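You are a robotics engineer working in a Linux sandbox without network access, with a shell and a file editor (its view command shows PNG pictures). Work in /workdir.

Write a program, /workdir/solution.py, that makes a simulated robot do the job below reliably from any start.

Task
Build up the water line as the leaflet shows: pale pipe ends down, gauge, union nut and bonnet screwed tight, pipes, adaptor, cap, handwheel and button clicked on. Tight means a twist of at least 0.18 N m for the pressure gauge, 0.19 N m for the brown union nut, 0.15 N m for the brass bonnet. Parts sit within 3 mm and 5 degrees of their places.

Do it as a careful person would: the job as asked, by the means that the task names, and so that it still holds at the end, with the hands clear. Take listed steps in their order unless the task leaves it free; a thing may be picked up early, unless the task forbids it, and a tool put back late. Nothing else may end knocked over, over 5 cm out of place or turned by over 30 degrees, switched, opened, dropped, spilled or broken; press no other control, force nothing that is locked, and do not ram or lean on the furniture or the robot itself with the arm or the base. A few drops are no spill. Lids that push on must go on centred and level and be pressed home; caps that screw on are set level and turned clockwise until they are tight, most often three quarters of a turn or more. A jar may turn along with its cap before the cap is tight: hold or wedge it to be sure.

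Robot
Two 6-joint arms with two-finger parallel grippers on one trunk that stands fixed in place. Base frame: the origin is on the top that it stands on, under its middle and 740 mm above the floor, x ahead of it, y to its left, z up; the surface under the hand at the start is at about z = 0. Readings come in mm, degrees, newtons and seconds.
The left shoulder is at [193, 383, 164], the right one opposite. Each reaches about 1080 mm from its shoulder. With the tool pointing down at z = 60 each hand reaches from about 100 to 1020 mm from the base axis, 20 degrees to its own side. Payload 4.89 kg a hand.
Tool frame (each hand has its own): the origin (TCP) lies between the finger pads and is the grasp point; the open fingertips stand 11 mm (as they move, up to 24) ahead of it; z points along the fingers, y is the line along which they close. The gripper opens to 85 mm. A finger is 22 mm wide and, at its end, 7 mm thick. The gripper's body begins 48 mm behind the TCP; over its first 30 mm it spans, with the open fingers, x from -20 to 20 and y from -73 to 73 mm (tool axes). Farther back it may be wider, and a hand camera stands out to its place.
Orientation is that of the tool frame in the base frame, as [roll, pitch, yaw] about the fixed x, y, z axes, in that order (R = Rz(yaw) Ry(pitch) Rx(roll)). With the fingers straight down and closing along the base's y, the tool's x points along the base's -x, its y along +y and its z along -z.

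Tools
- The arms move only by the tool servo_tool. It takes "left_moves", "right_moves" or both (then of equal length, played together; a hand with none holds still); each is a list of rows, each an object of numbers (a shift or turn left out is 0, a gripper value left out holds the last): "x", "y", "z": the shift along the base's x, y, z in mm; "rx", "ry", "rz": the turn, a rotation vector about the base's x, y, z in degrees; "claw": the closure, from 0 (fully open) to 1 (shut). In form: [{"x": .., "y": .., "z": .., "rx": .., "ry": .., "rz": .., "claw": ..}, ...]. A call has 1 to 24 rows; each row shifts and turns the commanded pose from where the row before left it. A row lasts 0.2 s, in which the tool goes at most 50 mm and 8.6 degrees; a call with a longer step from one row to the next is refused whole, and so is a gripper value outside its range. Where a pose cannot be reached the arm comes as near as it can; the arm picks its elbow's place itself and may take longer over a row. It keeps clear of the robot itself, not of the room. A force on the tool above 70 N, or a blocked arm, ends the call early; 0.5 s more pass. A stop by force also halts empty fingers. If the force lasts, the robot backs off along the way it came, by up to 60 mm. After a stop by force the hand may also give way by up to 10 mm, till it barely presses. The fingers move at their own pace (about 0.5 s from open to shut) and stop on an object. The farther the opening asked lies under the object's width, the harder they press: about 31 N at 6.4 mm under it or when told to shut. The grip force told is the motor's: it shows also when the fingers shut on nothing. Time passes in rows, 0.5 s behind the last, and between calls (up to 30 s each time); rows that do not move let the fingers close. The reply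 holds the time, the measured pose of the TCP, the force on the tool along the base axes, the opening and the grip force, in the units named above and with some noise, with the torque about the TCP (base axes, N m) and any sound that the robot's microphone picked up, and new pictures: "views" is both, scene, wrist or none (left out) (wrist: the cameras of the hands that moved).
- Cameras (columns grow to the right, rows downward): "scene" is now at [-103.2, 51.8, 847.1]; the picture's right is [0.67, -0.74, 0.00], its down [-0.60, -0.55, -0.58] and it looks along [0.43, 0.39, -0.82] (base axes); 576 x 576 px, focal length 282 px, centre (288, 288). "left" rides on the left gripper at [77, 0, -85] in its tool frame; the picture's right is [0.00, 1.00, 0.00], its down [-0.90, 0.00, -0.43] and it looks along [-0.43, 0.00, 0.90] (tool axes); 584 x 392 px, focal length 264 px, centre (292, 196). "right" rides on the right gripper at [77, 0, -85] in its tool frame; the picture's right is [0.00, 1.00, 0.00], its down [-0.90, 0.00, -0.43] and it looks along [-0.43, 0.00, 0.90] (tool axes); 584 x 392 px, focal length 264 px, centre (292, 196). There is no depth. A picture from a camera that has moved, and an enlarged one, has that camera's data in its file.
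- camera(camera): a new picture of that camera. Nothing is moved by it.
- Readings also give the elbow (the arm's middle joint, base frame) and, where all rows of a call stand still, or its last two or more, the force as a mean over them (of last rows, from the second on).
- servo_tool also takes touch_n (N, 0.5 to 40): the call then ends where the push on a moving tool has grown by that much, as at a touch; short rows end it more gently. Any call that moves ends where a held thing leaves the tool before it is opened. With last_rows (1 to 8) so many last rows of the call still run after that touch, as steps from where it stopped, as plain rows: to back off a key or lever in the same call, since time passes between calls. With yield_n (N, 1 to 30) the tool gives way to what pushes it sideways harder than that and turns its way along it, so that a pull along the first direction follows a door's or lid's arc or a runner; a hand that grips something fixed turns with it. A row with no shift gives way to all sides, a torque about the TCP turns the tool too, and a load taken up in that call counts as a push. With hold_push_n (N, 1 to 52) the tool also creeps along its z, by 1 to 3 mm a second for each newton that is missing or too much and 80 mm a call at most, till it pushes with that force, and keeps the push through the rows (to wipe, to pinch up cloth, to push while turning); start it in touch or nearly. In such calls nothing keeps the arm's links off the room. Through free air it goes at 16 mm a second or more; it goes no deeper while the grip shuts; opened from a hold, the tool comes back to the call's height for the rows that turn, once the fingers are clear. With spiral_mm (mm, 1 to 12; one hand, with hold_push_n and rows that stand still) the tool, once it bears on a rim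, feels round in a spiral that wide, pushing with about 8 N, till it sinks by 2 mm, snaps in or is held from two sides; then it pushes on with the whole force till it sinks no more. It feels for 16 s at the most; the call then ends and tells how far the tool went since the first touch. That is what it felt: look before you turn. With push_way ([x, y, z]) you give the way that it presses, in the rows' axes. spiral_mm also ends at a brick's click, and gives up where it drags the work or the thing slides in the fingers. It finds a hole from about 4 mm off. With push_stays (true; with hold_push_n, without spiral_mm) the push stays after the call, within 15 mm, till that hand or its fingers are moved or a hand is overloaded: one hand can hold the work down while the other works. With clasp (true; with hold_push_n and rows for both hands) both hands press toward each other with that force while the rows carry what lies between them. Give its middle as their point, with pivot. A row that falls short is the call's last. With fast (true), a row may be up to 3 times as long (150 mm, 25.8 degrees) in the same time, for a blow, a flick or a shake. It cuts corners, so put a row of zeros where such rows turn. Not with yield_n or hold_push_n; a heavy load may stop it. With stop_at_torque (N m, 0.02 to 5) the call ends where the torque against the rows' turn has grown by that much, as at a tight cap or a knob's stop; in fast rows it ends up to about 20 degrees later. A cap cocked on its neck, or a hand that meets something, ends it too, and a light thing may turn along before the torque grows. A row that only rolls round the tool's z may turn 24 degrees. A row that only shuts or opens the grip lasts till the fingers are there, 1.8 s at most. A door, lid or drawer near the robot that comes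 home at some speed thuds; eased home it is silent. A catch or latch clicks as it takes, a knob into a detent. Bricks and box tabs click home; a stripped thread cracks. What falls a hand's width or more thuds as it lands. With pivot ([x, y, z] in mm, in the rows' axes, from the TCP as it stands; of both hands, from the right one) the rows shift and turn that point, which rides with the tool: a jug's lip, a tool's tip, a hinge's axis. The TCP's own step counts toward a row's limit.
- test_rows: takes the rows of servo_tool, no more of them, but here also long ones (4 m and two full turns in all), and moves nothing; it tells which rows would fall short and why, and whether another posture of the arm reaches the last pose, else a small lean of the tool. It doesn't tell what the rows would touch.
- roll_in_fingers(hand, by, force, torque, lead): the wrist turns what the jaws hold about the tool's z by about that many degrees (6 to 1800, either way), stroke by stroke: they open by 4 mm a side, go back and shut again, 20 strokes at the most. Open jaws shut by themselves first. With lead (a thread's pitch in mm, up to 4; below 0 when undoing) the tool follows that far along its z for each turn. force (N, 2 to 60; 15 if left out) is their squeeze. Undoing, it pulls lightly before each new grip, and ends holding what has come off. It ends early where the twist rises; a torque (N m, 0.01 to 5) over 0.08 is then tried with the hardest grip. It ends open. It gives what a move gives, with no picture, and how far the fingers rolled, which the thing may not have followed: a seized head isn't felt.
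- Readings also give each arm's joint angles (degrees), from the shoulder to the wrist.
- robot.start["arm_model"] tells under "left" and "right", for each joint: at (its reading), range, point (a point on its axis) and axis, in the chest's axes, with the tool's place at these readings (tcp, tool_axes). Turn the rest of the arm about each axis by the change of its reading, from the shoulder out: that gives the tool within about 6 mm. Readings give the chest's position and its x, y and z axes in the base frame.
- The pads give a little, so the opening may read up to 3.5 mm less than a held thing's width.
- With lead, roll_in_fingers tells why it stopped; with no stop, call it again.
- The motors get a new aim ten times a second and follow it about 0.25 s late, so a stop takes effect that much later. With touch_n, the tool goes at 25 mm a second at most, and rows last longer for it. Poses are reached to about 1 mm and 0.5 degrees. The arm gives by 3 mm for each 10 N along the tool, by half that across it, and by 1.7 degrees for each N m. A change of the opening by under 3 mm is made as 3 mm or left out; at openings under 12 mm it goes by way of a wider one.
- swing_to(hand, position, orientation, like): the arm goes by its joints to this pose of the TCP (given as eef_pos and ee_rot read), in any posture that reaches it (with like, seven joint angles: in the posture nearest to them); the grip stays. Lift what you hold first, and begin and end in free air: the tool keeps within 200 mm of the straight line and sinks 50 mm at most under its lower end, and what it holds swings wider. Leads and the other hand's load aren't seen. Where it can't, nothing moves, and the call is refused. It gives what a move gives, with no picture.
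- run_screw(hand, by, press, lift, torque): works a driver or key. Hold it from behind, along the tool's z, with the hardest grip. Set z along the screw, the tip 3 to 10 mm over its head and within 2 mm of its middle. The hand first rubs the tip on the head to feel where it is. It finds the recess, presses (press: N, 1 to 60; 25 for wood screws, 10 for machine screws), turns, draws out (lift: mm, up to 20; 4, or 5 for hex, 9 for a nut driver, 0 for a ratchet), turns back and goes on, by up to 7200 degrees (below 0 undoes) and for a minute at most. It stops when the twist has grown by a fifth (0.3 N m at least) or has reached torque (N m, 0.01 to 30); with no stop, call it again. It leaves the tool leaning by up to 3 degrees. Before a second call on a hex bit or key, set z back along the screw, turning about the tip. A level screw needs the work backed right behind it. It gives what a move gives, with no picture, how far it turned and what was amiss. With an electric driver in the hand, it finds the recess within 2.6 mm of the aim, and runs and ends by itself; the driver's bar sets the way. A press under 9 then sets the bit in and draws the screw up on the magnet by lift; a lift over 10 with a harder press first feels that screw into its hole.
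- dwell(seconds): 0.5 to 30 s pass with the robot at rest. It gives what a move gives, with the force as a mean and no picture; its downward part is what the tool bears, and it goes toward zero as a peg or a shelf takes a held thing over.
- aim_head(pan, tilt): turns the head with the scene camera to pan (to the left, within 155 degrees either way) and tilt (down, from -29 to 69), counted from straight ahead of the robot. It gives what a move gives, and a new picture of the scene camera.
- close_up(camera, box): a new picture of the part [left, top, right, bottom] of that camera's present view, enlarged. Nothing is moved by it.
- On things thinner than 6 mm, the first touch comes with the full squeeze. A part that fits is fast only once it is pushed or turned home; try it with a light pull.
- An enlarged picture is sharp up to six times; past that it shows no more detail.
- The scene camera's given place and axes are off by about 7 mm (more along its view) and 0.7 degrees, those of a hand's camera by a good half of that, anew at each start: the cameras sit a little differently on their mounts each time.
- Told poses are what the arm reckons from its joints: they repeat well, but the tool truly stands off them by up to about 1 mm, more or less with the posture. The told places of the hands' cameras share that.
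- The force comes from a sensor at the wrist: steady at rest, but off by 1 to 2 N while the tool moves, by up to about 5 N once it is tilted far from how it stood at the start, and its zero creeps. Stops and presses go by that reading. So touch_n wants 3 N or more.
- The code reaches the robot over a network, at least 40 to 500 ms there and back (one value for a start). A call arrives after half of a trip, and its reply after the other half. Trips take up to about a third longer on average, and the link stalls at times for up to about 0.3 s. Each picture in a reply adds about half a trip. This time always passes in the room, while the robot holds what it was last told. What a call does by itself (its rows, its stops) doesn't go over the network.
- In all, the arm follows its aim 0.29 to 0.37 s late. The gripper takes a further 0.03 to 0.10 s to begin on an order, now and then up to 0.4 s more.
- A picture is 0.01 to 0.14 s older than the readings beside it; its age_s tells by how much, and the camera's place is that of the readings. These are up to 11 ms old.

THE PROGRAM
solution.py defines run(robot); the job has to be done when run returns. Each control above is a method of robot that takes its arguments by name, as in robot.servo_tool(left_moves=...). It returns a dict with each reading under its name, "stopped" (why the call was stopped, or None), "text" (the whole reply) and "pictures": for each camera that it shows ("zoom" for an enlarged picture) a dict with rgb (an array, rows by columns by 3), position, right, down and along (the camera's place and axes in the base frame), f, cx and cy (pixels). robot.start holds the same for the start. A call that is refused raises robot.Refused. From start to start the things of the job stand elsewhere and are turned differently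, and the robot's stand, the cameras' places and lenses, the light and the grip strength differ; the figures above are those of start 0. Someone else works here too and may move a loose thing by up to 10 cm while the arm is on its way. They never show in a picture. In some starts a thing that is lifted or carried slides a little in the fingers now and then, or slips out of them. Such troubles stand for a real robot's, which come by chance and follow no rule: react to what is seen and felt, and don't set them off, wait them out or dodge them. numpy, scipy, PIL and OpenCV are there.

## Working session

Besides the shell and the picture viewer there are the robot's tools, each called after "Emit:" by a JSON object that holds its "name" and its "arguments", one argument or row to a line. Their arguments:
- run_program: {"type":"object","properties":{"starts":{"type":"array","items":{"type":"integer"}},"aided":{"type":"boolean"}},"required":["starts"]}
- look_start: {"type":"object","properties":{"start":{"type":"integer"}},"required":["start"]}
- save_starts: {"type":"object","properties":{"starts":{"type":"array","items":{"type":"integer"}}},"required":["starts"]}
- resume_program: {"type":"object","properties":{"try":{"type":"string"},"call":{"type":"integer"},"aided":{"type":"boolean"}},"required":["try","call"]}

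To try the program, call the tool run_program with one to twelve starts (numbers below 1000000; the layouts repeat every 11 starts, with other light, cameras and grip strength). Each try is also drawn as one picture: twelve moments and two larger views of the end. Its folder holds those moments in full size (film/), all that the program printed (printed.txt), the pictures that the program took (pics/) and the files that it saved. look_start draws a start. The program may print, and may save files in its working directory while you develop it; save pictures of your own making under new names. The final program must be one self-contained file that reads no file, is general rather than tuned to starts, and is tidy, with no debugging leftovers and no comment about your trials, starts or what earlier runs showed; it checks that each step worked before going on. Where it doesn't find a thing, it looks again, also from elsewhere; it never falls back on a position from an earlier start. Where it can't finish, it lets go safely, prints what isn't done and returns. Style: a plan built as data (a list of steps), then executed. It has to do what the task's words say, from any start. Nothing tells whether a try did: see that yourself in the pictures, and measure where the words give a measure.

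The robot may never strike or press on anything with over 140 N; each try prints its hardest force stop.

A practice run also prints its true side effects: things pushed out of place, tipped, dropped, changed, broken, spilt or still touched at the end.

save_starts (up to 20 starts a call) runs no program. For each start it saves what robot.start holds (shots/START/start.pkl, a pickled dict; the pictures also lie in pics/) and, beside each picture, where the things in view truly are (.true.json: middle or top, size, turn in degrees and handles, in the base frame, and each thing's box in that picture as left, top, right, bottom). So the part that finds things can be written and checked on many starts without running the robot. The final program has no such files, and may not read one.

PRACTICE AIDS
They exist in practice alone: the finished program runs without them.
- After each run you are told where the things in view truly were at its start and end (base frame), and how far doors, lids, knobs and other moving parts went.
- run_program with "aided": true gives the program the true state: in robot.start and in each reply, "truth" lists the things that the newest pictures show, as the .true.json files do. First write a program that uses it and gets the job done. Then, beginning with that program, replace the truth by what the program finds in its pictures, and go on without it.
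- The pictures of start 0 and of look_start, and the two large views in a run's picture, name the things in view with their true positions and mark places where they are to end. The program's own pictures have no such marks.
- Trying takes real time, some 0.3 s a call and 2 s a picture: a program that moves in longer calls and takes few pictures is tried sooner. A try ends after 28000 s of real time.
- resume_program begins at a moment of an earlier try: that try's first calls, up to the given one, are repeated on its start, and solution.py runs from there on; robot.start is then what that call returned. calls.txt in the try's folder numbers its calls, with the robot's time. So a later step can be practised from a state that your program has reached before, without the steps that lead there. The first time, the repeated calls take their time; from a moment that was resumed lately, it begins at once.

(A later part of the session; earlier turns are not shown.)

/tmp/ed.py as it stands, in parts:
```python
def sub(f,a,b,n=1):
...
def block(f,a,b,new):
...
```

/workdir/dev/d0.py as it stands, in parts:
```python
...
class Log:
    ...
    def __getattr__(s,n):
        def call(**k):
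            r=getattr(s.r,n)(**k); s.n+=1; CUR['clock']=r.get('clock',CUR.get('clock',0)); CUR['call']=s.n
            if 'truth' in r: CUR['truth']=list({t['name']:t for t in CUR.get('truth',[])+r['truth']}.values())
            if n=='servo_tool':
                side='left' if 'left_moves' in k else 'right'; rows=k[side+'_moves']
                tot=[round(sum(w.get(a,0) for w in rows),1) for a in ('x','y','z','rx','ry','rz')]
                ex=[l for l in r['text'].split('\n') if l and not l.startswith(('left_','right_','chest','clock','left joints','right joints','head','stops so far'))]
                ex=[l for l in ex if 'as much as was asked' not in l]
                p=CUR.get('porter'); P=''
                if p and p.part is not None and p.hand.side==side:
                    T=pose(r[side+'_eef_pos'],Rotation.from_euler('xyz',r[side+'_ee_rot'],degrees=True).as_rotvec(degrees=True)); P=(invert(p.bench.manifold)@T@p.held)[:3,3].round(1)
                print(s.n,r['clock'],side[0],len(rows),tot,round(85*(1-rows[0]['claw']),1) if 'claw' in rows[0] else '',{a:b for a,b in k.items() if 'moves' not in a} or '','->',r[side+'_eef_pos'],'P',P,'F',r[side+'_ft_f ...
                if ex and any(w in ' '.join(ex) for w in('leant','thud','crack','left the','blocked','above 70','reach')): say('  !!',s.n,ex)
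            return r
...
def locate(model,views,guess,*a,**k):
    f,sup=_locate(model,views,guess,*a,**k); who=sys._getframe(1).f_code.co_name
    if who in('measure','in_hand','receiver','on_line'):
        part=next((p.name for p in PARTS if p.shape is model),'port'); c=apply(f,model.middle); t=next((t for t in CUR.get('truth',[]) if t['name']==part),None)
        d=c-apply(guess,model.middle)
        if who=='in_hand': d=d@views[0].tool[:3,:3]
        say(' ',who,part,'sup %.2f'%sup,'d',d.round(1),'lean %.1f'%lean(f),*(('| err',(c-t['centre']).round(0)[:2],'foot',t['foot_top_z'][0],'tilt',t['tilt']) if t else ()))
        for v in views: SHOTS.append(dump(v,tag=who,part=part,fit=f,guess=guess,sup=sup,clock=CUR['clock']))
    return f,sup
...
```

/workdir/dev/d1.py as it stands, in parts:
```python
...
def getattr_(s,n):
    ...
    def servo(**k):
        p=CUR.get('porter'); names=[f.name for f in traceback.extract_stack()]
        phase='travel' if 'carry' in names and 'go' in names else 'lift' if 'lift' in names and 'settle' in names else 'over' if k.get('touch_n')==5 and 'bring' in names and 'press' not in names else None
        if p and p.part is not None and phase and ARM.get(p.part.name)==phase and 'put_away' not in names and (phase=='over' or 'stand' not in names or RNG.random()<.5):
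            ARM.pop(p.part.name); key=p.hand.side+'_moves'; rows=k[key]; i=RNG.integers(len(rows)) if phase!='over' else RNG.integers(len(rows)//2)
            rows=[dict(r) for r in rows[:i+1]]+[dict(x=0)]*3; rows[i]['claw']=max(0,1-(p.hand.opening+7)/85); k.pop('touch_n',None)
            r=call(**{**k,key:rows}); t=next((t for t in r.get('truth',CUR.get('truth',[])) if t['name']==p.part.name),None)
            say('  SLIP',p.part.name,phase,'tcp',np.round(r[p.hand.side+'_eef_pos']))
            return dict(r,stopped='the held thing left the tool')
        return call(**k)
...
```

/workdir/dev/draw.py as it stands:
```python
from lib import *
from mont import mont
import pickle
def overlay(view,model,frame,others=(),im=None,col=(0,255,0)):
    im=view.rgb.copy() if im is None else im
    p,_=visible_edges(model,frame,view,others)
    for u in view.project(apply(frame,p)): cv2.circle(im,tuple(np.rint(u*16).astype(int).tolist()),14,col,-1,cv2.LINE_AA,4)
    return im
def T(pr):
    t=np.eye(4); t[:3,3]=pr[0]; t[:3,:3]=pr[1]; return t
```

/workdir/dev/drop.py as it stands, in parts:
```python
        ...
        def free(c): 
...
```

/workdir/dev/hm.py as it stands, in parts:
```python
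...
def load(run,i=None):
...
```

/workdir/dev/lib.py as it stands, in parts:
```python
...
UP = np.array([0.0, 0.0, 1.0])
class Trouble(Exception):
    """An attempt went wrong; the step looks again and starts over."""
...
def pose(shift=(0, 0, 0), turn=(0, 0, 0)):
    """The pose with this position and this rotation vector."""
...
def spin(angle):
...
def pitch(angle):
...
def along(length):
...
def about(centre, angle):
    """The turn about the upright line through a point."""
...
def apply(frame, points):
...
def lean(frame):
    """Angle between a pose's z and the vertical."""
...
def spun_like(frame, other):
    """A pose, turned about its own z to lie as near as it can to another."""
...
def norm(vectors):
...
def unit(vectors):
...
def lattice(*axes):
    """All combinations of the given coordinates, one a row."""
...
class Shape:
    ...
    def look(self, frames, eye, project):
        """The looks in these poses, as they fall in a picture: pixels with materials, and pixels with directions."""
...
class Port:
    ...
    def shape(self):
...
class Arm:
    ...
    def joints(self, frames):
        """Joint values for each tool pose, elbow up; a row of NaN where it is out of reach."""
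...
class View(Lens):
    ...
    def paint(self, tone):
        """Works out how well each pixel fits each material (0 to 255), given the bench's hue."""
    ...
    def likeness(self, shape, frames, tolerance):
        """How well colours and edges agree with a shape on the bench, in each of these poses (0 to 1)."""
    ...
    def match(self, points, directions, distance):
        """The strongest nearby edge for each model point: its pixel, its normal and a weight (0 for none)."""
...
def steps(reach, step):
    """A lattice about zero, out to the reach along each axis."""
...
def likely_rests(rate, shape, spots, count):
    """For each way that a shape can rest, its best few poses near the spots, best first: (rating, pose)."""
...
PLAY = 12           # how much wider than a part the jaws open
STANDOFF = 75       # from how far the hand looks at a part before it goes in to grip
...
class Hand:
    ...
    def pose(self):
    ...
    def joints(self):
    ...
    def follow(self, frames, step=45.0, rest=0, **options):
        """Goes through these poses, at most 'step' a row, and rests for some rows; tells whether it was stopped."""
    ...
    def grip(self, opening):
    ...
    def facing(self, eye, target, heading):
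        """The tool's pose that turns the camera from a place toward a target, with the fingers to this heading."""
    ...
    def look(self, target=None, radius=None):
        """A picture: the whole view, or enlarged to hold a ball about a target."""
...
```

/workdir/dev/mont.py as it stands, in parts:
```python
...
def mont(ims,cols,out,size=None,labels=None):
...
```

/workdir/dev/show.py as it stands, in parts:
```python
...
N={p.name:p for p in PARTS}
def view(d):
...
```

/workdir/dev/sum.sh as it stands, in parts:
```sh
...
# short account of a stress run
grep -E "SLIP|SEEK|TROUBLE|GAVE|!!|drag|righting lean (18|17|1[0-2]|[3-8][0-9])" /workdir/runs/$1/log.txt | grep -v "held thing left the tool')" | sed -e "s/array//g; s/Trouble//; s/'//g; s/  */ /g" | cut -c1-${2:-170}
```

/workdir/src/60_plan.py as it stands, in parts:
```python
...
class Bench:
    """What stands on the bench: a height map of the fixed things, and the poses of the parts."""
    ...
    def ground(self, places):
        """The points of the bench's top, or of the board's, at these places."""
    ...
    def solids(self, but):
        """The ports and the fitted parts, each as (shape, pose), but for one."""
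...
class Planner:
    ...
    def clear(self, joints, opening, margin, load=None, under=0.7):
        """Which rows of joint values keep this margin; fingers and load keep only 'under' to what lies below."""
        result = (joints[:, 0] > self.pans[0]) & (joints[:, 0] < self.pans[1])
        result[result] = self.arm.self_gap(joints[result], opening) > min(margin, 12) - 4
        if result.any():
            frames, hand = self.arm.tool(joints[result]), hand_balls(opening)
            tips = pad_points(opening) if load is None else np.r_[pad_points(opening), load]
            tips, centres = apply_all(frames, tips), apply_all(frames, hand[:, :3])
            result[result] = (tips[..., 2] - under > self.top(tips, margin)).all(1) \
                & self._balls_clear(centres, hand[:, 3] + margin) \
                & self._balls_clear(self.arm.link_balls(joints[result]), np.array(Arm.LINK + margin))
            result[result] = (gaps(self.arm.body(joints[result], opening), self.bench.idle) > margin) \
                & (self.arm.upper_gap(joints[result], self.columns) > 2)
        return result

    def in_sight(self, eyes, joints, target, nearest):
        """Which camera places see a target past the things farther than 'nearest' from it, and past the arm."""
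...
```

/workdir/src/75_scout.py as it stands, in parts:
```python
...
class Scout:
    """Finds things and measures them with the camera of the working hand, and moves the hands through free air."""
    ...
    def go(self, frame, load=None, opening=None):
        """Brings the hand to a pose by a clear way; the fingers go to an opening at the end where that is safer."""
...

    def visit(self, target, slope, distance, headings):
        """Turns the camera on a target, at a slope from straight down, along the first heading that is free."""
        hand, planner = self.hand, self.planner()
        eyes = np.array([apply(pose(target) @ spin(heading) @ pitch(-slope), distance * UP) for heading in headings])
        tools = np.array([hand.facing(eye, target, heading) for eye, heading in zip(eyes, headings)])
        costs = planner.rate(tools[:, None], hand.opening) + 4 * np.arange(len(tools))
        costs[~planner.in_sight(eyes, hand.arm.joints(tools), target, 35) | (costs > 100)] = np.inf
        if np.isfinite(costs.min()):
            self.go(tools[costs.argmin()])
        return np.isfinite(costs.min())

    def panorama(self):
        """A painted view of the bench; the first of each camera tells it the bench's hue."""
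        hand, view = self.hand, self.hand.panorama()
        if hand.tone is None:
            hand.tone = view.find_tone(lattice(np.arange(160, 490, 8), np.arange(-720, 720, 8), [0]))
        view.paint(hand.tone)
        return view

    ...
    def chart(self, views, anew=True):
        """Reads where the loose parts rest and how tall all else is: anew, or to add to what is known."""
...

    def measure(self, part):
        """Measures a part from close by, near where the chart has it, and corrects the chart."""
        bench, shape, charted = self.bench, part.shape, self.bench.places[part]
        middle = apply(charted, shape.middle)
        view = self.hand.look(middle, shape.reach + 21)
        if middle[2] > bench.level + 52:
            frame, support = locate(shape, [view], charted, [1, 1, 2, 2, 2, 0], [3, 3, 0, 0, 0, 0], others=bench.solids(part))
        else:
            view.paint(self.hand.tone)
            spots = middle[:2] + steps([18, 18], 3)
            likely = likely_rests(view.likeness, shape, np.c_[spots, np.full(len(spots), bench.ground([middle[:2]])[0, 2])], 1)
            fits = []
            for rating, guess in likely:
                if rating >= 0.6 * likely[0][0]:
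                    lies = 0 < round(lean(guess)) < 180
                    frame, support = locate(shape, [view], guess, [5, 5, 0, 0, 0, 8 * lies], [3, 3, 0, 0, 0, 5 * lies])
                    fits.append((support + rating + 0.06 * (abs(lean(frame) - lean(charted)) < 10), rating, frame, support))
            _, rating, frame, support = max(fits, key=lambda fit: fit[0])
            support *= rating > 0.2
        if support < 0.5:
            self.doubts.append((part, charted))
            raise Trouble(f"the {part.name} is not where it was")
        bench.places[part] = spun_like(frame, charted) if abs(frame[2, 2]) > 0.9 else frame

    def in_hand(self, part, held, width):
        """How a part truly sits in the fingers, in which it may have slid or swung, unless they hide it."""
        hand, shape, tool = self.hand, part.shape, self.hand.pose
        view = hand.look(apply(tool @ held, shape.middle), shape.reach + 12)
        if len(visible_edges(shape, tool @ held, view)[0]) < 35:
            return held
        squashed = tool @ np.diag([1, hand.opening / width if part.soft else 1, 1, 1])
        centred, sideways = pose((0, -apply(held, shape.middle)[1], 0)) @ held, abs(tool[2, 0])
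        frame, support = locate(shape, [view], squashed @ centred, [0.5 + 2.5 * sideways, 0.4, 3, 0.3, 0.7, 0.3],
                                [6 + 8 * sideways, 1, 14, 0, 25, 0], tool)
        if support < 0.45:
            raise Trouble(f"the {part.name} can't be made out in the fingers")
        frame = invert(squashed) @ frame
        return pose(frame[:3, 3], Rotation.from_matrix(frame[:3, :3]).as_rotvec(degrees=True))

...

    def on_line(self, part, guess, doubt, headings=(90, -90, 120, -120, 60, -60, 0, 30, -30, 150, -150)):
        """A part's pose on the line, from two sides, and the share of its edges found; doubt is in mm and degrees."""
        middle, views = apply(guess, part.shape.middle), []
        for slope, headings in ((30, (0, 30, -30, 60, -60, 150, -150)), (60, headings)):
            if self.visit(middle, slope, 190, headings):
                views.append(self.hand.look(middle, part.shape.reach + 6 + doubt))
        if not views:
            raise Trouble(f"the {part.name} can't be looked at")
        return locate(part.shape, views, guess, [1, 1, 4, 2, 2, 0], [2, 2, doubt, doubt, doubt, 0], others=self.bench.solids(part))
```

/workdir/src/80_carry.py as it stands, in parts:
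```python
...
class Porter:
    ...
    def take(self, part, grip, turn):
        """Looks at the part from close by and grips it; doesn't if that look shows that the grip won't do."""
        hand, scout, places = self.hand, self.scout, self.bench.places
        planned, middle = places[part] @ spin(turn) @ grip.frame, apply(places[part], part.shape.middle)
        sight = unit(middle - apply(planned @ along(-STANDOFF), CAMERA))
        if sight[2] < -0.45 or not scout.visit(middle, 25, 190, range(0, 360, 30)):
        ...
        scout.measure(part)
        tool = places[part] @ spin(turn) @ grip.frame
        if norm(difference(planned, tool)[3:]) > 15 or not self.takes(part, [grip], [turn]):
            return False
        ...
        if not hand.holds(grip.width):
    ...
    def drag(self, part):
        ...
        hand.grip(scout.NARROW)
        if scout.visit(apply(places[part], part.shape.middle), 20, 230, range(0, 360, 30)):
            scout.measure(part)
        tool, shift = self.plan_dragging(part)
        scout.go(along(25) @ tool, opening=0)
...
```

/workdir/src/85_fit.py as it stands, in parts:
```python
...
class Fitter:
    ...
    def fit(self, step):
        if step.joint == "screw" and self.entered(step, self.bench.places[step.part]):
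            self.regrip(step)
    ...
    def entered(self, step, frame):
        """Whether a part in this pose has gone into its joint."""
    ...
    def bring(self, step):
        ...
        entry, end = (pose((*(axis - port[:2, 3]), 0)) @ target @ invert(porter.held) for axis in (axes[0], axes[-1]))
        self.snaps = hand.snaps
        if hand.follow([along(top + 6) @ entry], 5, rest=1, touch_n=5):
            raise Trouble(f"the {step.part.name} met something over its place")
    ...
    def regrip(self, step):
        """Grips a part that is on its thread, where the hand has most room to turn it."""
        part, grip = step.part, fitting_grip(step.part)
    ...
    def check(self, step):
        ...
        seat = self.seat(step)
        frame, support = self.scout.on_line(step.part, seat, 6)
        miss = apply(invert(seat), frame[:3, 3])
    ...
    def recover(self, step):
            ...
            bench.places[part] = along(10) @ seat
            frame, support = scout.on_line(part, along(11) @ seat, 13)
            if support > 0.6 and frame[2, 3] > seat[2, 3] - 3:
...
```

```bash
cd /workdir/runs && grep "measure" 03[2-5]*/log.txt | awk '{for(i=1;i<=NF;i++) if($i=="sup" && $(i+1)<0.66) print}' | cut -c1-170 | sed 's/\/log.txt//' | head -90
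```

```text
032_start0:265   measure black union gasket sup 0.41 d [-0.7  0.9  0. ] lean 180.0 | err [-1. -1.] foot 0.0 tilt 0
032_start0:402   measure brass bonnet sup 0.42 d [-3.4 -3.2  0. ] lean 90.0 | err [10.  3.] foot 0.0 tilt 90
032_start0:402   measure brass bonnet sup 0.29 d [-1.7  1.6  0. ] lean 0.0 | err [3. 4.] foot 0.0 tilt 90
032_start0:578   measure brass bonnet sup 0.33 d [ 1.3 -1.3  0. ] lean 180.0 | err [-5. -2.] foot 0.0 tilt 0
032_start0:578   measure brass bonnet sup 0.30 d [ 2.  -0.4  0. ] lean 90.0 | err [17.  2.] foot 0.0 tilt 0
032_start0:763   measure brass bonnet sup 0.33 d [-1.   0.2  0. ] lean 90.0 | err [ -4. -14.] foot 0.0 tilt 0
032_start0:763   measure brass bonnet sup 0.37 d [-1.2 -0.3  0. ] lean 180.0 | err [2. 6.] foot 0.0 tilt 0
032_start0:936   measure brown union tail sup 0.36 d [ 0.3 -0.2  0. ] lean 95.0 | err [-4. -0.] foot 0.0 tilt 0
032_start0:936   measure brown union tail sup 0.31 d [-2.6 -0.3  0. ] lean 180.0 | err [-5.  0.] foot 0.0 tilt 0
032_start0:966   measure brown union tail sup 0.49 d [ 2.2 -1.1  0. ] lean 95.0 | err [ 1. -3.] foot 0.0 tilt 0
032_start0:966   measure brown union tail sup 0.37 d [-1.   1.6  0. ] lean 180.0 | err [1. 3.] foot 0.0 tilt 0
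032_start0:1016   measure blue adaptor sup 0.31 d [-1.7  0.4  0. ] lean 180.0 | err [  7. -10.] foot 0.0 tilt 90
032_start0:1082   measure blue adaptor sup 0.36 d [-1.4 -1.7  0. ] lean 180.0 | err [2. 2.] foot 0.0 tilt 0
032_start0:1137   measure chrome cover dome sup 0.41 d [1. 0. 0.] lean 180.0 | err [-4.  2.] foot 0.0 tilt 0
032_start0:1169   measure chrome cover dome sup 0.45 d [-0.5  1.6  0. ] lean 180.0 | err [-0. -2.] foot 0.0 tilt 0
032_start0:1222   measure brown union nut sup 0.37 d [-0.3  1.4  0. ] lean 180.0 | err [1. 4.] foot 0.0 tilt 0
032_start0:1402   measure orange strainer washer sup 0.45 d [-0.8  0.6  0. ] lean 71.0 | err [-6.  6.] foot 0.0 tilt 0
032_start1:214   measure black union gasket sup 0.49 d [0.8 0.6 0. ] lean 180.0 | err [ 0. -1.] foot 0.0 tilt 0
032_start1:240   measure black union gasket sup 0.30 d [-1.3 -0.5  0. ] lean 180.0 | err [1. 1.] foot 0.0 tilt 0
032_start1:418   measure brass bonnet sup 0.24 d [-0.9 -0.6  0. ] lean 90.0 | err [ -8. -14.] foot 0.0 tilt 0
032_start1:594   measure brown union tail sup 0.39 d [-0.2 -0.9  0. ] lean 95.0 | err [-2.  1.] foot 0.0 tilt 0
032_start1:594   measure brown union tail sup 0.26 d [1.2 1.9 0. ] lean 180.0 | err [2. 2.] foot 0.0 tilt 0
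032_start1:619   measure brown union tail sup 0.32 d [-2.2 -1.   0. ] lean 95.0 | err [-4.  1.] foot 0.0 tilt 0
032_start1:619   measure brown union tail sup 0.37 d [ 0.4 -2.9  0. ] lean 180.0 | err [ 3. -5.] foot 0.0 tilt 0
032_start1:722   measure blue adaptor sup 0.34 d [0.6 1.2 0. ] lean 180.0 | err [-1. -2.] foot 0.0 tilt 0
032_start1:766   measure chrome cover dome sup 0.43 d [-0.6  1.   0. ] lean 180.0 | err [-0. -2.] foot 0.0 tilt 0
032_start1:817   measure brown union nut sup 0.24 d [-1.7 -1.4  0. ] lean 180.0 | err [-3. -2.] foot 0.0 tilt 0
032_start1:842   measure brown union nut sup 0.31 d [0.2 1.8 0. ] lean 180.0 | err [-2.  4.] foot 0.0 tilt 0
032_start1:1143   measure orange strainer washer sup 0.39 d [-0.5  0.8  0. ] lean 71.0 | err [-3.  8.] foot 0.0 tilt 0
032_start1:1410   measure red handwheel sup 0.49 d [ 0.4 -0.1  0. ] lean 34.0 | err [1. 2.] foot 0.0 tilt 0
032_start1:1410   measure red handwheel sup 0.29 d [-1.4  0.4  0. ] lean 180.0 | err [-0.  2.] foot 0.0 tilt 0
032_start1:1533   measure short brown pipe sup 0.65 d [ 1.  -0.9  0. ] lean 180.0 | err [1. 0.] foot 0.0 tilt 0
032_start1:1578   measure blue index button sup 0.42 d [-1.9  2.4 -0. ] lean 52.0 | err [-4.  4.] foot 0.0 tilt 0
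032_start1:1578   measure blue index button sup 0.52 d [-0.8  0.1  0. ] lean 180.0 | err [-1.  1.] foot 0.0 tilt 0
032_start1:1578   measure blue index button sup 0.44 d [-0.8  1.7  0. ] lean 89.0 | err [-2.  3.] foot 0.0 tilt 0
032_start1:1625   measure white test cap sup 0.49 d [-2.1 -1.   0. ] lean 90.0 | err [ 0. -3.] foot 0.0 tilt 0
032_start1:1625   measure white test cap sup 0.49 d [-0.1 -0.5  0. ] lean 121.0 | err [-2. -1.] foot 0.0 tilt 0
032_start1:1625   measure white test cap sup 0.48 d [ 1.7 -0.4  0. ] lean 180.0 | err [ 1. -1.] foot 0.0 tilt 0
032_start1:1652   measure white test cap sup 0.36 d [-2.  -1.2  0. ] lean 90.0 | err [ 0. -4.] foot 0.0 tilt 0
032_start1:1652   measure white test cap sup 0.42 d [ 0.2 -0.7  0. ] lean 180.0 | err [ 1. -1.] foot 0.0 tilt 0
032_start1:1652   measure white test cap sup 0.26 d [0.7 0.7 0. ] lean 121.0 | err [-1.  2.] foot 0.0 tilt 0
032_start5:200   measure black union gasket sup 0.39 d [2.7 0.2 0. ] lean 180.0 | err [-0. -1.] foot 0.0 tilt 0
032_start5:348   measure brass bonnet sup 0.63 d [-0.6  2.1  0. ] lean 90.0 | err [-1. -1.] foot 0.0 tilt 90
032_start5:384   measure brass bonnet sup 0.28 d [ 0.3 -1.5  0. ] lean 90.0 | err [ -7. -16.] foot 0.0 tilt 0
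032_start5:558   measure brown union tail sup 0.39 d [ 0.5 -1.   0. ] lean 180.0 | err [ 2. -3.] foot 0.0 tilt 0
032_start5:558   measure brown union tail sup 0.38 d [0.  1.8 0. ] lean 95.0 | err [-2.  3.] foot 0.0 tilt 0
032_start5:654   measure brown union tail sup 0.44 d [-2.2  1.9  0. ] lean 95.0 | err [ 2. -0.] foot 0.0 tilt 0
032_start5:654   measure brown union tail sup 0.47 d [1.8 2.2 0. ] lean 180.0 | err [0. 2.] foot 0.0 tilt 0
032_start5:753   measure blue adaptor sup 0.39 d [-0.   1.8  0. ] lean 180.0 | err [ 2. -2.] foot 0.0 tilt 0
032_start5:801   measure chrome cover dome sup 0.47 d [-0.5 -0.1  0. ] lean 180.0 | err [-2. -4.] foot 0.0 tilt 0
032_start8:266   measure black union gasket sup 0.39 d [-0.6  0.7  0. ] lean 180.0 | err [0. 0.] foot 0.0 tilt 0
032_start8:296   measure black union gasket sup 0.35 d [-0.1 -0.   0. ] lean 180.0 | err [ 1. -1.] foot 0.0 tilt 0
032_start8:775   measure brown union tail sup 0.46 d [-2.5 -2.6  0. ] lean 95.0 | err [ 1. -1.] foot 0.0 tilt 0
032_start8:775   measure brown union tail sup 0.43 d [ 0.6 -2.5  0. ] lean 180.0 | err [-2. -3.] foot 0.0 tilt 0
032_start8:908   measure chrome cover dome sup 0.41 d [-2.1  0.3  0. ] lean 180.0 | err [-4. -0.] foot 0.0 tilt 0
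032_start8:969   measure brown union nut sup 0.28 d [ 2.7 -1.4  0. ] lean 180.0 | err [5. 1.] foot 0.0 tilt 0
032_start8:1083   measure brown union nut sup 0.18 d [1.3 2.4 0. ] lean 180.0 | err [1. 2.] foot 0.0 tilt 0
032_start8:1112   measure brown union nut sup 0.32 d [ 1.6 -0.4  0. ] lean 180.0 | err [5. 1.] foot 0.0 tilt 0
032_start8:1362   measure orange strainer washer sup 0.49 d [-1.4 -0.4  0. ] lean 71.0 | err [-9.  1.] foot 0.0 tilt 0
033_start0:249   measure black union gasket sup 0.32 d [-0.3  1.5  0. ] lean 180.0 | err [-1. -0.] foot 0.0 tilt 0
033_start0:418   measure brass bonnet sup 0.36 d [ 0.7 -0.9  0. ] lean 180.0 | err [-5. -1.] foot 0.0 tilt 0
033_start0:418   measure brass bonnet sup 0.32 d [0.8 0.5 0. ] lean 90.0 | err [17.  5.] foot 0.0 tilt 0
033_start0:601   measure brown union tail sup 0.38 d [ 2.9 -0.4  0. ] lean 95.0 | err [-1. -0.] foot 0.0 tilt 0
033_start0:601   measure brown union tail sup 0.29 d [-3.5 -0.4  0. ] lean 180.0 | err [-8. -1.] foot 0.0 tilt 0
033_start0:631   measure brown union tail sup 0.46 d [ 2.  -0.7  0. ] lean 95.0 | err [2. 0.] foot 0.0 tilt 0
033_start0:631   measure brown union tail sup 0.35 d [-1.2 -0.7  0. ] lean 180.0 | err [0. 2.] foot 0.0 tilt 0
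033_start0:749   measure blue adaptor sup 0.44 d [ 2.7 -0.7  0. ] lean 180.0 | err [-2.  1.] foot 0.0 tilt 0
033_start0:815   measure chrome cover dome sup 0.43 d [ 0.2 -0.1  0. ] lean 180.0 | err [ 1. -2.] foot 0.0 tilt 0
033_start0:845   measure chrome cover dome sup 0.47 d [-0.6  1.7  0. ] lean 180.0 | err [-2.  2.] foot 0.0 tilt 0
033_start0:898   measure brown union nut sup 0.37 d [1.4 2.5 0. ] lean 180.0 | err [1. 4.] foot 0.0 tilt 0
033_start0:1087   measure orange strainer washer sup 0.50 d [-0.9  0.5  0. ] lean 71.0 | err [-8.  3.] foot 0.0 tilt 0
033_start0:1399   measure red handwheel sup 0.51 d [-0.3  0.1  0. ] lean 34.0 | err [-1.  2.] foot 0.0 tilt 0
033_start0:1399   measure red handwheel sup 0.36 d [-1.4  0.4  0. ] lean 180.0 | err [-1.  4.] foot 0.0 tilt 0
033_start0:1549   measure blue index button sup 0.56 d [-0.6 -0.   0. ] lean 180.0 | err [1. 1.] foot 0.0 tilt 0
033_start0:1549   measure blue index button sup 0.57 d [0.2 0.8 0. ] lean 52.0 | err [-0.  1.] foot 0.0 tilt 0
033_start0:1549   measure blue index button sup 0.57 d [-0.5  1.1  0. ] lean 89.0 | err [-0.  1.] foot 0.0 tilt 0
033_start0:1600   measure white test cap sup 0.45 d [-1.1  0.9  0. ] lean 180.0 | err [1. 1.] foot 0.0 tilt 0
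033_start0:1600   measure white test cap sup 0.40 d [ 0.4 -1.1  0. ] lean 90.0 | err [2. 0.] foot 0.0 tilt 0
033_start0:1600   measure white test cap sup 0.36 d [ 0.7 -0.   0. ] lean 121.0 | err [1. 0.] foot 0.0 tilt 0
033_start0:1629   measure white test cap sup 0.44 d [ 0.7 -1.5  0. ] lean 90.0 | err [ 1. -4.] foot 0.0 tilt 0
033_start0:1629   measure white test cap sup 0.46 d [-0.1 -0.9  0. ] lean 180.0 | err [ 1. -1.] foot 0.0 tilt 0
033_start0:1629   measure white test cap sup 0.28 d [-1.2  0.3  0. ] lean 121.0 | err [-1. -3.] foot 0.0 tilt 0
033_start5:147   measure brown union nut sup 0.37 d [ 2.2 -1.7  0. ] lean 180.0 | err [ 5. -1.] foot 0.0 tilt 0
033_start5:182   measure red handwheel sup 0.53 d [-1.   0.3  0. ] lean 34.0 | err [ 3. -1.] foot 0.0 tilt 0
033_start5:182   measure red handwheel sup 0.42 d [ 0.9 -0.9  0. ] lean 180.0 | err [ 3. -2.] foot 0.0 tilt 0
033_start5:250   measure black union gasket sup 0.34 d [2.8 0.1 0. ] lean 180.0 | err [-0. -1.] foot 0.0 tilt 0
033_start5:374   measure brass bonnet sup 0.60 d [-0.4  0.3  0. ] lean 90.0 | err [-1. -1.] foot 0.0 tilt 90
033_start5:404   measure brass bonnet sup 0.61 d [-1.7  0.5  0. ] lean 0.0 | err [ 0. -1.] foot 0.0 tilt 0
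033_start5:404   measure brass bonnet sup 0.33 d [-2.5  0.9  0. ] lean 180.0 | err [-8. -1.] foot 0.0 tilt 0
033_start5:577   measure brown union tail sup 0.43 d [ 0.6 -0.1  0. ] lean 180.0 | err [ 2. -3.] foot 0.0 tilt 0
```

```bash
cd /workdir/dev && cat show.py | head -30; cat > m0.py <<'E'
"best measure per look, from the logs"
import re,glob,collections
for f in sorted(glob.glob('/workdir/runs/03[2-9]*/log.txt')):
    G=collections.OrderedDict()
    for l in open(f):
        m=re.match(r'(\d+) +measure (.*) sup ([\d.]+) d .* lean ([\d.]+)(.*)',l)
        if m: G.setdefault((int(m[1]),m[2]),[]).append((float(m[3]),float(m[4]),m[5].strip()))
    for k,v in G.items():
        v.sort(reverse=True)
        if v[0][0]<0.68 or (len(v)>1 and v[1][0]>v[0][0]-.1): print(f.split('/')[-2],*k,*v[0],'2nd',v[1][:2] if len(v)>1 else '')
E
python3 m0.py
```

```text
import sys,pickle
from lib import *
from mont import mont
from draw import overlay
N={p.name:p for p in PARTS}
def view(d):
    v=View.__new__(View); v.rgb=d['rgb']; v.told=d['told']; v.tool=d['tool']; v.opening=d['opening']; v.widened={}
    Lens.__init__(v,d["frame"],d["focal"],d["centre"],np.array(d["rgb"].shape[1::-1]),d["tool"],d["opening"]); return v
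if __name__=='__main__':
    S=pickle.load(open(sys.argv[1],'rb')); S=[d for d in S if any(k in d['tag']+':'+d.get('part','') for k in sys.argv[2].split(','))]
    ov=len(sys.argv)<5
    ims=[(overlay(view(d),N[d['part']].shape,d['fit']) if ov and 'fit' in d else d['rgb']) for d in S]
    if len(sys.argv)>3 and sys.argv[3]!='-': ims=[i[:,60:-60] for i in ims]
    mont(ims,int(sys.argv[3]) if len(sys.argv)>3 and sys.argv[3]!='-' else 3,'/tmp/a.png',labels=[d['tag']+' '+d.get('part','') for d in S])
032_start0 351 long brown pipe 0.69 0.0 | err [1. 0.] foot 0.0 tilt 0 2nd (0.66, 180.0)
032_start0 402 brass bonnet 0.42 90.0 | err [10.  3.] foot 0.0 tilt 90 2nd (0.29, 0.0)
032_start1 316 long brown pipe 0.81 0.0 | err [ 1. -0.] foot 0.0 tilt 0 2nd (0.74, 180.0)
032_start1 1533 short brown pipe 0.71 0.0 | err [ 1. -0.] foot 0.0 tilt 0 2nd (0.65, 180.0)
032_start5 273 long brown pipe 0.73 0.0 | err [ 0. -0.] foot 0.0 tilt 0 2nd (0.69, 180.0)
032_start5 348 brass bonnet 0.63 90.0 | err [-1. -1.] foot 0.0 tilt 90 2nd 
032_start8 377 long brown pipe 0.76 0.0 | err [-1. -0.] foot 0.0 tilt 0 2nd (0.73, 180.0)
033_start0 333 long brown pipe 0.75 0.0 | err [ 0. -1.] foot 0.0 tilt 0 2nd (0.7, 180.0)
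033_start0 1486 short brown pipe 0.71 0.0 | err [ 0. -0.] foot 0.0 tilt 0 2nd (0.66, 180.0)
033_start5 327 long brown pipe 0.72 0.0 | err [-0.  0.] foot 0.0 tilt 0 2nd (0.67, 180.0)
033_start5 374 brass bonnet 0.6 90.0 | err [-1. -1.] foot 0.0 tilt 90 2nd 
033_start5 404 brass bonnet 0.61 0.0 | err [ 0. -1.] foot 0.0 tilt 0 2nd (0.33, 180.0)
033_start5 1481 short brown pipe 0.72 0.0 | err [-1. -1.] foot 0.0 tilt 0 2nd (0.68, 180.0)
033_start8 541 long brown pipe 0.76 0.0 | err [-1. -0.] foot 0.0 tilt 0 2nd (0.74, 180.0)
033_start8 1665 short brown pipe 0.73 0.0 | err [-0. -1.] foot 0.0 tilt 0 2nd (0.67, 180.0)
034_start13 287 long brown pipe 0.7 0.0 | err [-1.  0.] foot 0.0 tilt 0 2nd (0.64, 180.0)
034_start13 701 chrome cover dome 0.37 0.0 | err [5. 8.] foot 0.0 tilt 0 2nd (0.25, 180.0)
034_start13 1119 orange strainer washer 0.52 2.4 | err [-131.  147.] foot 0.0 tilt 180 2nd 
034_start14 284 long brown pipe 0.79 0.0 | err [-1. -2.] foot 0.0 tilt 0 2nd (0.73, 180.0)
034_start14 331 brass bonnet 0.63 90.0 | err [ 0. -3.] foot 0.0 tilt 90 2nd 
034_start14 1420 short brown pipe 0.7 0.0 | err [ 0. -0.] foot 0.0 tilt 0 2nd (0.65, 180.0)
034_start15 319 long brown pipe 0.73 0.0 | err [-1.  0.] foot 0.0 tilt 0 2nd (0.68, 180.0)
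034_start15 388 brass bonnet 0.38 90.0 | err [ 0. 11.] foot 0.0 tilt 90 2nd 
034_start15 1626 short brown pipe 0.71 0.0 | err [-1.  0.] foot 0.0 tilt 0 2nd (0.63, 180.0)
034_start17 395 long brown pipe 0.73 0.0 | err [-0.  2.] foot 0.0 tilt 0 2nd (0.68, 180.0)
035_start10 495 long brown pipe 0.74 0.0 | err [-1.  0.] foot 0.0 tilt 0 2nd (0.68, 180.0)
035_start10 2513 short brown pipe 0.79 0.0 | err [-1.  0.] foot 0.0 tilt 0 2nd (0.72, 180.0)
035_start2 695 long brown pipe 0.72 0.0 | err [-0.  1.] foot 0.0 tilt 0 2nd (0.67, 180.0)
035_start2 755 brass bonnet 0.3 90.0 | err [-6. -2.] foot 0.0 tilt 90 2nd 
035_start2 1580 chrome cover dome 0.25 0.0 | err [ 8. 19.] foot 0.0 tilt 0 2nd (0.15, 180.0)
035_start2 1694 chrome cover dome 0.32 0.0 | err [ 2. 12.] foot 0.0 tilt 0 2nd (0.22, 180.0)
035_start2 1938 chrome cover dome 0.28 180.0 | err [  75. -126.] foot 0.0 tilt 0 2nd (0.22, 0.0)
035_start2 3351 blue index button 0.62 52.0 | err [-0.  3.] foot -2.0 tilt 90 2nd (0.58, 89.0)
035_start2 3693 white test cap 0.55 90.0 | err [-107.  543.] foot 123.0 tilt 23 2nd (0.36, 121.0)
035_start2 3720 white test cap 0.47 121.0 | err [-133.  542.] foot 123.0 tilt 23 2nd (0.36, 90.0)
035_start2 3913 white test cap 0.3 121.0 | err [ 88. 449.] foot 123.0 tilt 23 2nd (0.26, 90.0)
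035_start2 4124 white test cap 0.42 90.0 | err [  97. -421.] foot 123.0 tilt 23 2nd (0.34, 121.0)
035_start2 4220 white test cap 0.37 90.0 | err [  31. -502.] foot 123.0 tilt 23 2nd (0.26, 121.0)
035_start7 601 long brown pipe 0.75 0.0 | err [-1. -0.] foot 0.0 tilt 0 2nd (0.68, 180.0)
035_start7 1025 brass bonnet 0.56 90.0 | err [-3.  1.] foot -7.0 tilt 90 2nd (0.39, 0.0)
035_start7 1129 brass bonnet 0.43 90.0 | err [0. 7.] foot -7.0 tilt 90 2nd (0.28, 180.0)
035_start7 2265 short brown pipe 0.7 0.0 | err [-2.  1.] foot 0.0 tilt 0 2nd (0.65, 180.0)
035_start9 439 long brown pipe 0.71 180.0 | err [1. 1.] foot 0.0 tilt 0 2nd (0.69, 0.0)
035_start9 479 long brown pipe 0.66 0.9 | err [-0.  2.] foot 53.0 tilt 0 2nd 
035_start9 554 brass bonnet 0.63 90.0 | err [1. 0.] foot -1.0 tilt 91 2nd 
035_start9 2480 red handwheel 0.67 0.0 | err [1. 0.] foot 0.0 tilt 0 2nd (0.44, 34.0)
035_start9 2901 short brown pipe 0.67 180.0 | err [1. 2.] foot 0.0 tilt 0 2nd (0.67, 0.0)
```

```bash
cd /workdir/dev && cat > m1.py <<'E'
from show import *
C=[('032_start0',402),('034_start15',388),('035_start2',755),('035_start7',1129),('034_start13',701),('035_start2',1580),('035_start2',1694),('035_start2',3351)]
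ims=[];L=[]
for r,c in C:
    S=[d for d in pickle.load(open(f'/workdir/runs/{r}/shots.pkl','rb')) if d['tag']=='measure' and abs(d['clock']-c)<1]
    d=max(S,key=lambda d:d['sup']); d=dict(d,rgb=cv2.imdecode(d['rgb'],1) if d['rgb'].ndim<3 else d['rgb']); v=view(d)
    s=unit(apply(d['fit'],N[d['part']].shape.middle)-v.eye)
    ims.append(cv2.resize(np.ascontiguousarray(overlay(v,N[d['part']].shape,d['fit'])[:,70:-70]),None,fx=.65,fy=.65,interpolation=cv2.INTER_AREA)); L.append('%s %d sl%.0f'%(r[2:],c,np.degrees(np.arccos(-s[2]))))
mont(ims,4,'/tmp/a.png',labels=L)
E
python3 m1.py
```

```text
(no output)
```

View /tmp/a.png

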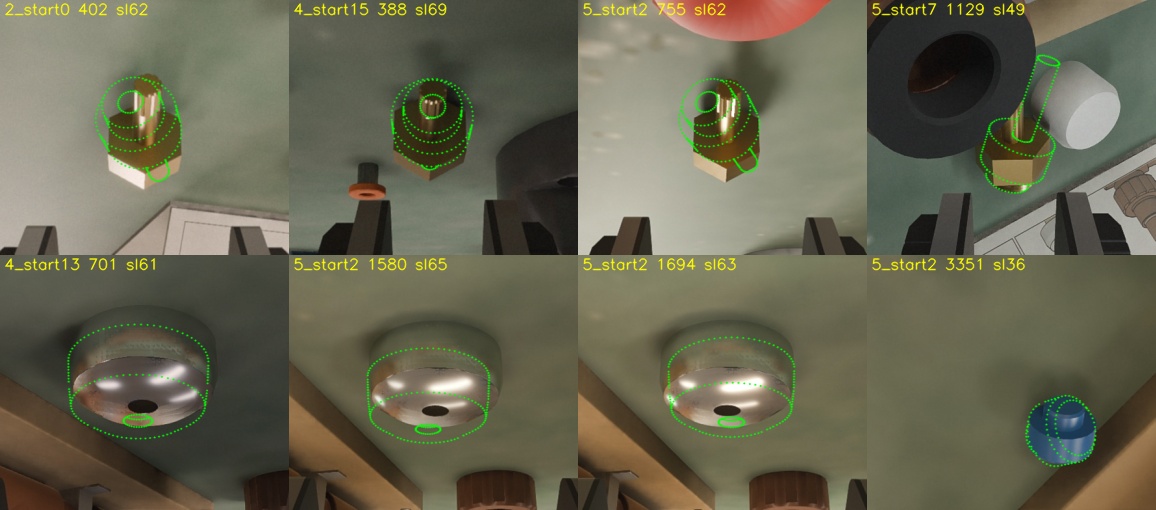

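```bash
cd /workdir/dev && rm -rf /tmp/src_035 && cp -r ../src /tmp/src_035 && cat > /tmp/p1.py <<'E'
from ed import *
block('75_scout.py','    def visit(self','    def panorama(self','''    def visit(self, target, slope, distance, headings):
        """Turns the camera on a target, at a slope from straight down, along the first heading that is free."""
        hand, planner = self.hand, self.planner()
        stations = lattice(distance + np.array([0, 60, 130]), headings)
        eyes = np.array([apply(pose(target) @ spin(heading) @ pitch(-slope), far * UP) for far, heading in stations])
        tools = np.array([hand.facing(eye, target, heading) for eye, heading in zip(eyes, stations[:, 1])])
        costs = planner.rate(tools[:, None], hand.opening)
        costs[~planner.in_sight(eyes, hand.arm.joints(tools), target, 35) | (costs > 70)] = np.inf
        costs += 4 * np.arange(len(tools))
        if np.isfinite(costs.min()):
            self.go(tools[costs.argmin()])
        return np.isfinite(costs.min())

''')
block('75_scout.py','    def measure(self','    def in_hand(self','''    def close_views(self, target, radius):
        """Ever better sets of views of a place: the one from here, then from one, two and three other sides."""
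        yield [self.hand.look(target, radius)]
        views = []
        for heading in (0, 120, 240):
            if self.visit(target, 25, 190, heading + np.array([0, 20, -20, 40, -40])):
                views.append(self.hand.look(target, radius))
                yield views

    def make_out(self, part, views):
        """A part's pose in close views, near where the chart has it, and the share of its edges that were found."""
        bench, shape, charted = self.bench, part.shape, self.bench.places[part]
        middle, others = apply(charted, shape.middle), bench.solids(part)
        if middle[2] > bench.level + 52:
            return locate(shape, views, charted, [1, 1, 2, 2, 2, 0], [3, 3, 0, 0, 0, 0], others=others)

        def rate(*arguments):
            return np.mean([view.likeness(*arguments) for view in views], 0)

        views[-1].paint(self.hand.tone)
        spots = bench.ground([middle[:2]]) + steps([18, 18, 0], 3)
        likely = likely_rests(rate, shape, spots, 1)
        guesses = [guess for rating, guess in likely if rating >= 0.6 * likely[0][0]]
        fits = []
        for guess in guesses + [charted]:
            swing = np.degrees(5 / shape.reach) * (0 < round(lean(guess)) < 180)
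            frame, support = locate(shape, views, guess, [5, 5, 0, 0, 0, swing], [5, 5, 0, 0, 0, swing], others=others)
            rating = rate(shape, frame[None], 1.5)[0]
            merit = support + rating + 0.06 * (abs(lean(frame) - lean(charted)) < 10)
            fits.append((merit, frame, support * (rating > 0.15)))
        return max(fits, key=lambda fit: fit[0])[1:]

    def measure(self, part):
        """Measures a part from close by, from more sides as long as there is doubt, and corrects the chart."""
        charted = self.bench.places[part]
        middle = apply(charted, part.shape.middle)
        for views in self.close_views(middle, part.shape.reach + 21):
            frame, support = self.make_out(part, views)
            if support > 0.7 - 0.04 * len(views) and unit(views[0].eye - middle)[2] > 0.62:
                break
        if support < 0.5:
            self.doubts.append((part, charted))
            raise Trouble(f"the {part.name} is not where it was")
        self.bench.places[part] = spun_like(frame, charted) if abs(frame[2, 2]) > 0.9 else frame

''')
block('75_scout.py','    def on_line(self',None,'''    def on_line(self, part, guess, aside, upward, tilt):
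        """A part's pose on the line, seen from two sides within these bounds, and the share of its edges found."""
        middle, views = apply(guess, part.shape.middle), []
        for slope, headings in ((30, (0, 30, -30, 60, -60, 150, -150)),
                                (60, (90, -90, 120, -120, 60, -60, 0, 30, -30, 150, -150))):
            if self.visit(middle, slope, 190, headings):
                views.append(self.hand.look(middle, part.shape.reach + 6 + upward))
        if not views:
            raise Trouble(f"the {part.name} can't be looked at")
        reach = np.array([aside, aside, upward, tilt, tilt, 0])
        return locate(part.shape, views, guess, reach / 2, reach, others=self.bench.solids(part),
                      tolerance=0.3 + 0.1 * aside)
''')
sub('85_fit.py','self.scout.on_line(step.part, seat, 6)','self.scout.on_line(step.part, seat, aside=2, upward=6, tilt=5)')
sub('85_fit.py','scout.on_line(part, along(11) @ seat, 13)','scout.on_line(part, along(11) @ seat, aside=8, upward=14, tilt=30)')
sub('85_fit.py','''        if step.joint == "screw" and self.entered(''','''        self.snaps = self.hand.snaps
        if step.joint != "set" and self.entered(''')
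sub('85_fit.py','''        self.snaps = hand.snaps
        if hand.follow([along(top + 6)''','''        if hand.follow([along(top + 6)''')
sub('85_fit.py','"""Grips a part that is on its thread, where the hand has most room to turn it."""','"""Grips a part that is in its joint, where the hand has most room to turn it."""')
block('80_carry.py','        planned, middle = places','        tool = places[part] @ spin(turn) @ grip.frame\n        if norm','''        planned = places[part] @ spin(turn) @ grip.frame
        scout.go(planned @ along(-STANDOFF), opening=grip.width + PLAY)
        scout.measure(part)
''')
sub('80_carry.py','''        if scout.visit(apply(places[part], part.shape.middle), 20, 230, range(0, 360, 30)):
            scout.measure(part)
''','''        if not scout.visit(apply(places[part], part.shape.middle), 15, 210, range(0, 360, 30)):
            scout.doubts.append((part, places[part]))
            raise Trouble(f"the {part.name} can't be looked at")
        scout.measure(part)
''')
sub('60_plan.py','> min(margin, 12) - 4','> 1.5 * margin - 5')
E
PYTHONPATH=. python3 /tmp/p1.py && sed -i "s/rows=\[dict(r) for r in rows\[:i+1\]\]/i=min(i,20); rows=[dict(r) for r in rows[:i+1]]/" d1.py && sed -i "s/who in('measure',/who in('make_out',/" d0.py && ./build.sh && cat build.sh && cat > m2.py <<'E'
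"offline test of make_out on the saved close looks"
from show import *
import glob,re,time,collections
np.set_printoptions(suppress=True,precision=1)
class H: pass
rng=np.random.default_rng(0)
runs=sorted(glob.glob('/workdir/runs/03[2-5]*/shots.pkl'))[int(sys.argv[1])::2]
for f in runs:
    r=f.split('/')[-2]; S=[d for d in pickle.load(open(f,'rb')) if d['tag']=='measure']; ST=pickle.load(open(f.replace('shots','states'),'rb'))
    if not ST: continue
    E={}
    for l in open(f.replace('shots.pkl','log.txt')):
        m=re.match(r'(\d+) +measure (.*) sup ([\d.]+) d .* lean ([\d.]+) \| err \[(.*)\] foot (.*) tilt (.*)',l)
        if m: E[(int(m[1]),m[3],m[4])]=(np.array(m[5].split(),float),float(m[7]))
    G=collections.OrderedDict()
    for d in S: G.setdefault(d['clock'],[]).append(d)
    for c,ds in G.items():
        d=max(ds,key=lambda d:d['sup']); part=N[d['part']]; sh=part.shape
        v=view(dict(d,rgb=cv2.imdecode(d['rgb'],1) if d['rgb'].ndim<3 else d['rgb']))
        key=(int('%.0f'%c),'%.2f'%d['sup'],'%.1f'%lean(d['fit']))
        if key not in E: continue
        err,tilt=E[key]; mid=apply(d['fit'],sh.middle); true=mid[:2]-err
        if mid[2]>52: continue
        s=Scout.__new__(Scout); s.hand=H(); s.hand.tone=ST[0]['tone']; b=s.bench=Bench([]); b.manifold=ST[0]['manifold']; b.level=ST[0]['level']
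        cands=[st['places'][part.name] for st in ST if part.name in st['places'] and norm(apply(st['places'][part.name],sh.middle)[:2]-mid[:2])<22]
        if d['sup']>.66 or not cands: ch=about(mid,rng.normal()*5)@pose((*rng.normal(size=2)*2,0))@d['fit']
        else: ch=cands[-1]
        b.places={part:ch}; t=time.process_time()
        fr,sup=s.make_out(part,[v]); t=time.process_time()-t
        e=apply(fr,sh.middle)[:2]-true; rating=v.likeness(sh,fr[None],1.5)[0]
        if sup<.68 or norm(e)>3.5 or abs(lean(fr)-tilt)>10 or rating<.3 or t>15:
            print(r,int(c),part.name,'old %.2f new %.2f rat %.2f'%(d['sup'],sup,rating),'err',e,'lean %.0f/%.0f'%(lean(fr),tilt),'steep %.2f'%unit(v.eye-mid)[2],'t %.1f'%t,flush=True)
E
(python3 m2.py 0 > /tmp/m2a.txt 2>&1 & python3 m2.py 1 > /tmp/m2b.txt 2>&1; wait); cat /tmp/m2a.txt /tmp/m2b.txt | sort
```

```text
#!/bin/bash
cd /workdir; cat src/*.py "$@" > solution.py; python3 -c "import ast;ast.parse(open('solution.py').read())"; cat src/*.py > dev/lib.py
032_start0 350 long brown pipe old 0.69 new 0.65 rat 0.62 err [ 1. -0.] lean 0/0 steep 0.93 t 0.3
032_start1 389 brass bonnet old 0.68 new 0.67 rat 0.68 err [-0. -0.] lean 90/90 steep 0.95 t 0.5
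033_start5 373 brass bonnet old 0.60 new 0.65 rat 0.74 err [-0.9 -1.1] lean 90/90 steep 0.63 t 0.6
033_start5 403 brass bonnet old 0.61 new 0.60 rat 0.96 err [-0. -1.] lean 0/0 steep 0.91 t 0.3
034_start14 331 brass bonnet old 0.63 new 0.67 rat 0.83 err [ 0.  -3.1] lean 90/90 steep 0.62 t 0.5
034_start15 387 brass bonnet old 0.38 new 0.62 rat 0.73 err [-0.9 -0.4] lean 90/90 steep 0.36 t 0.5
034_start17 1218 orange strainer washer old 0.97 new 0.97 rat 0.30 err [-1.  1.] lean 0/0 steep 0.92 t 0.3
035_start2 1937 chrome cover dome old 0.28 new 0.26 rat 0.16 err [  74.8 -126. ] lean 180/0 steep 0.89 t 0.3
035_start2 3351 blue index button old 0.62 new 0.59 rat 0.86 err [-1.4  1.3] lean 52/90 steep 0.80 t 0.5
035_start2 3692 white test cap old 0.55 new 0.55 rat 0.56 err [-107.1  543.2] lean 90/23 steep 0.92 t 0.7
035_start2 3719 white test cap old 0.47 new 0.00 rat 0.15 err [-130.1  538.5] lean 90/23 steep 0.91 t 0.5
035_start2 3913 white test cap old 0.30 new 0.28 rat 0.33 err [ 82.7 450.4] lean 90/23 steep 0.82 t 0.5
035_start2 4124 white test cap old 0.42 new 0.44 rat 0.49 err [  97.  -420.9] lean 90/23 steep 0.53 t 0.6
035_start2 4220 white test cap old 0.37 new 0.38 rat 0.35 err [  31.1 -502.1] lean 90/23 steep 0.82 t 0.7
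035_start7 1129 brass bonnet old 0.43 new 0.62 rat 0.49 err [-2.5  0.4] lean 90/90 steep 0.66 t 0.5
035_start9 2480 red handwheel old 0.67 new 0.67 rat 0.89 err [ 1. -0.] lean 0/0 steep 0.92 t 0.4
035_start9 553 brass bonnet old 0.63 new 0.62 rat 0.88 err [1. 0.] lean 90/91 steep 0.98 t 0.4
035_start9 699 brass bonnet old 0.68 new 0.68 rat 0.88 err [1. 0.] lean 90/91 steep 0.70 t 0.5
```

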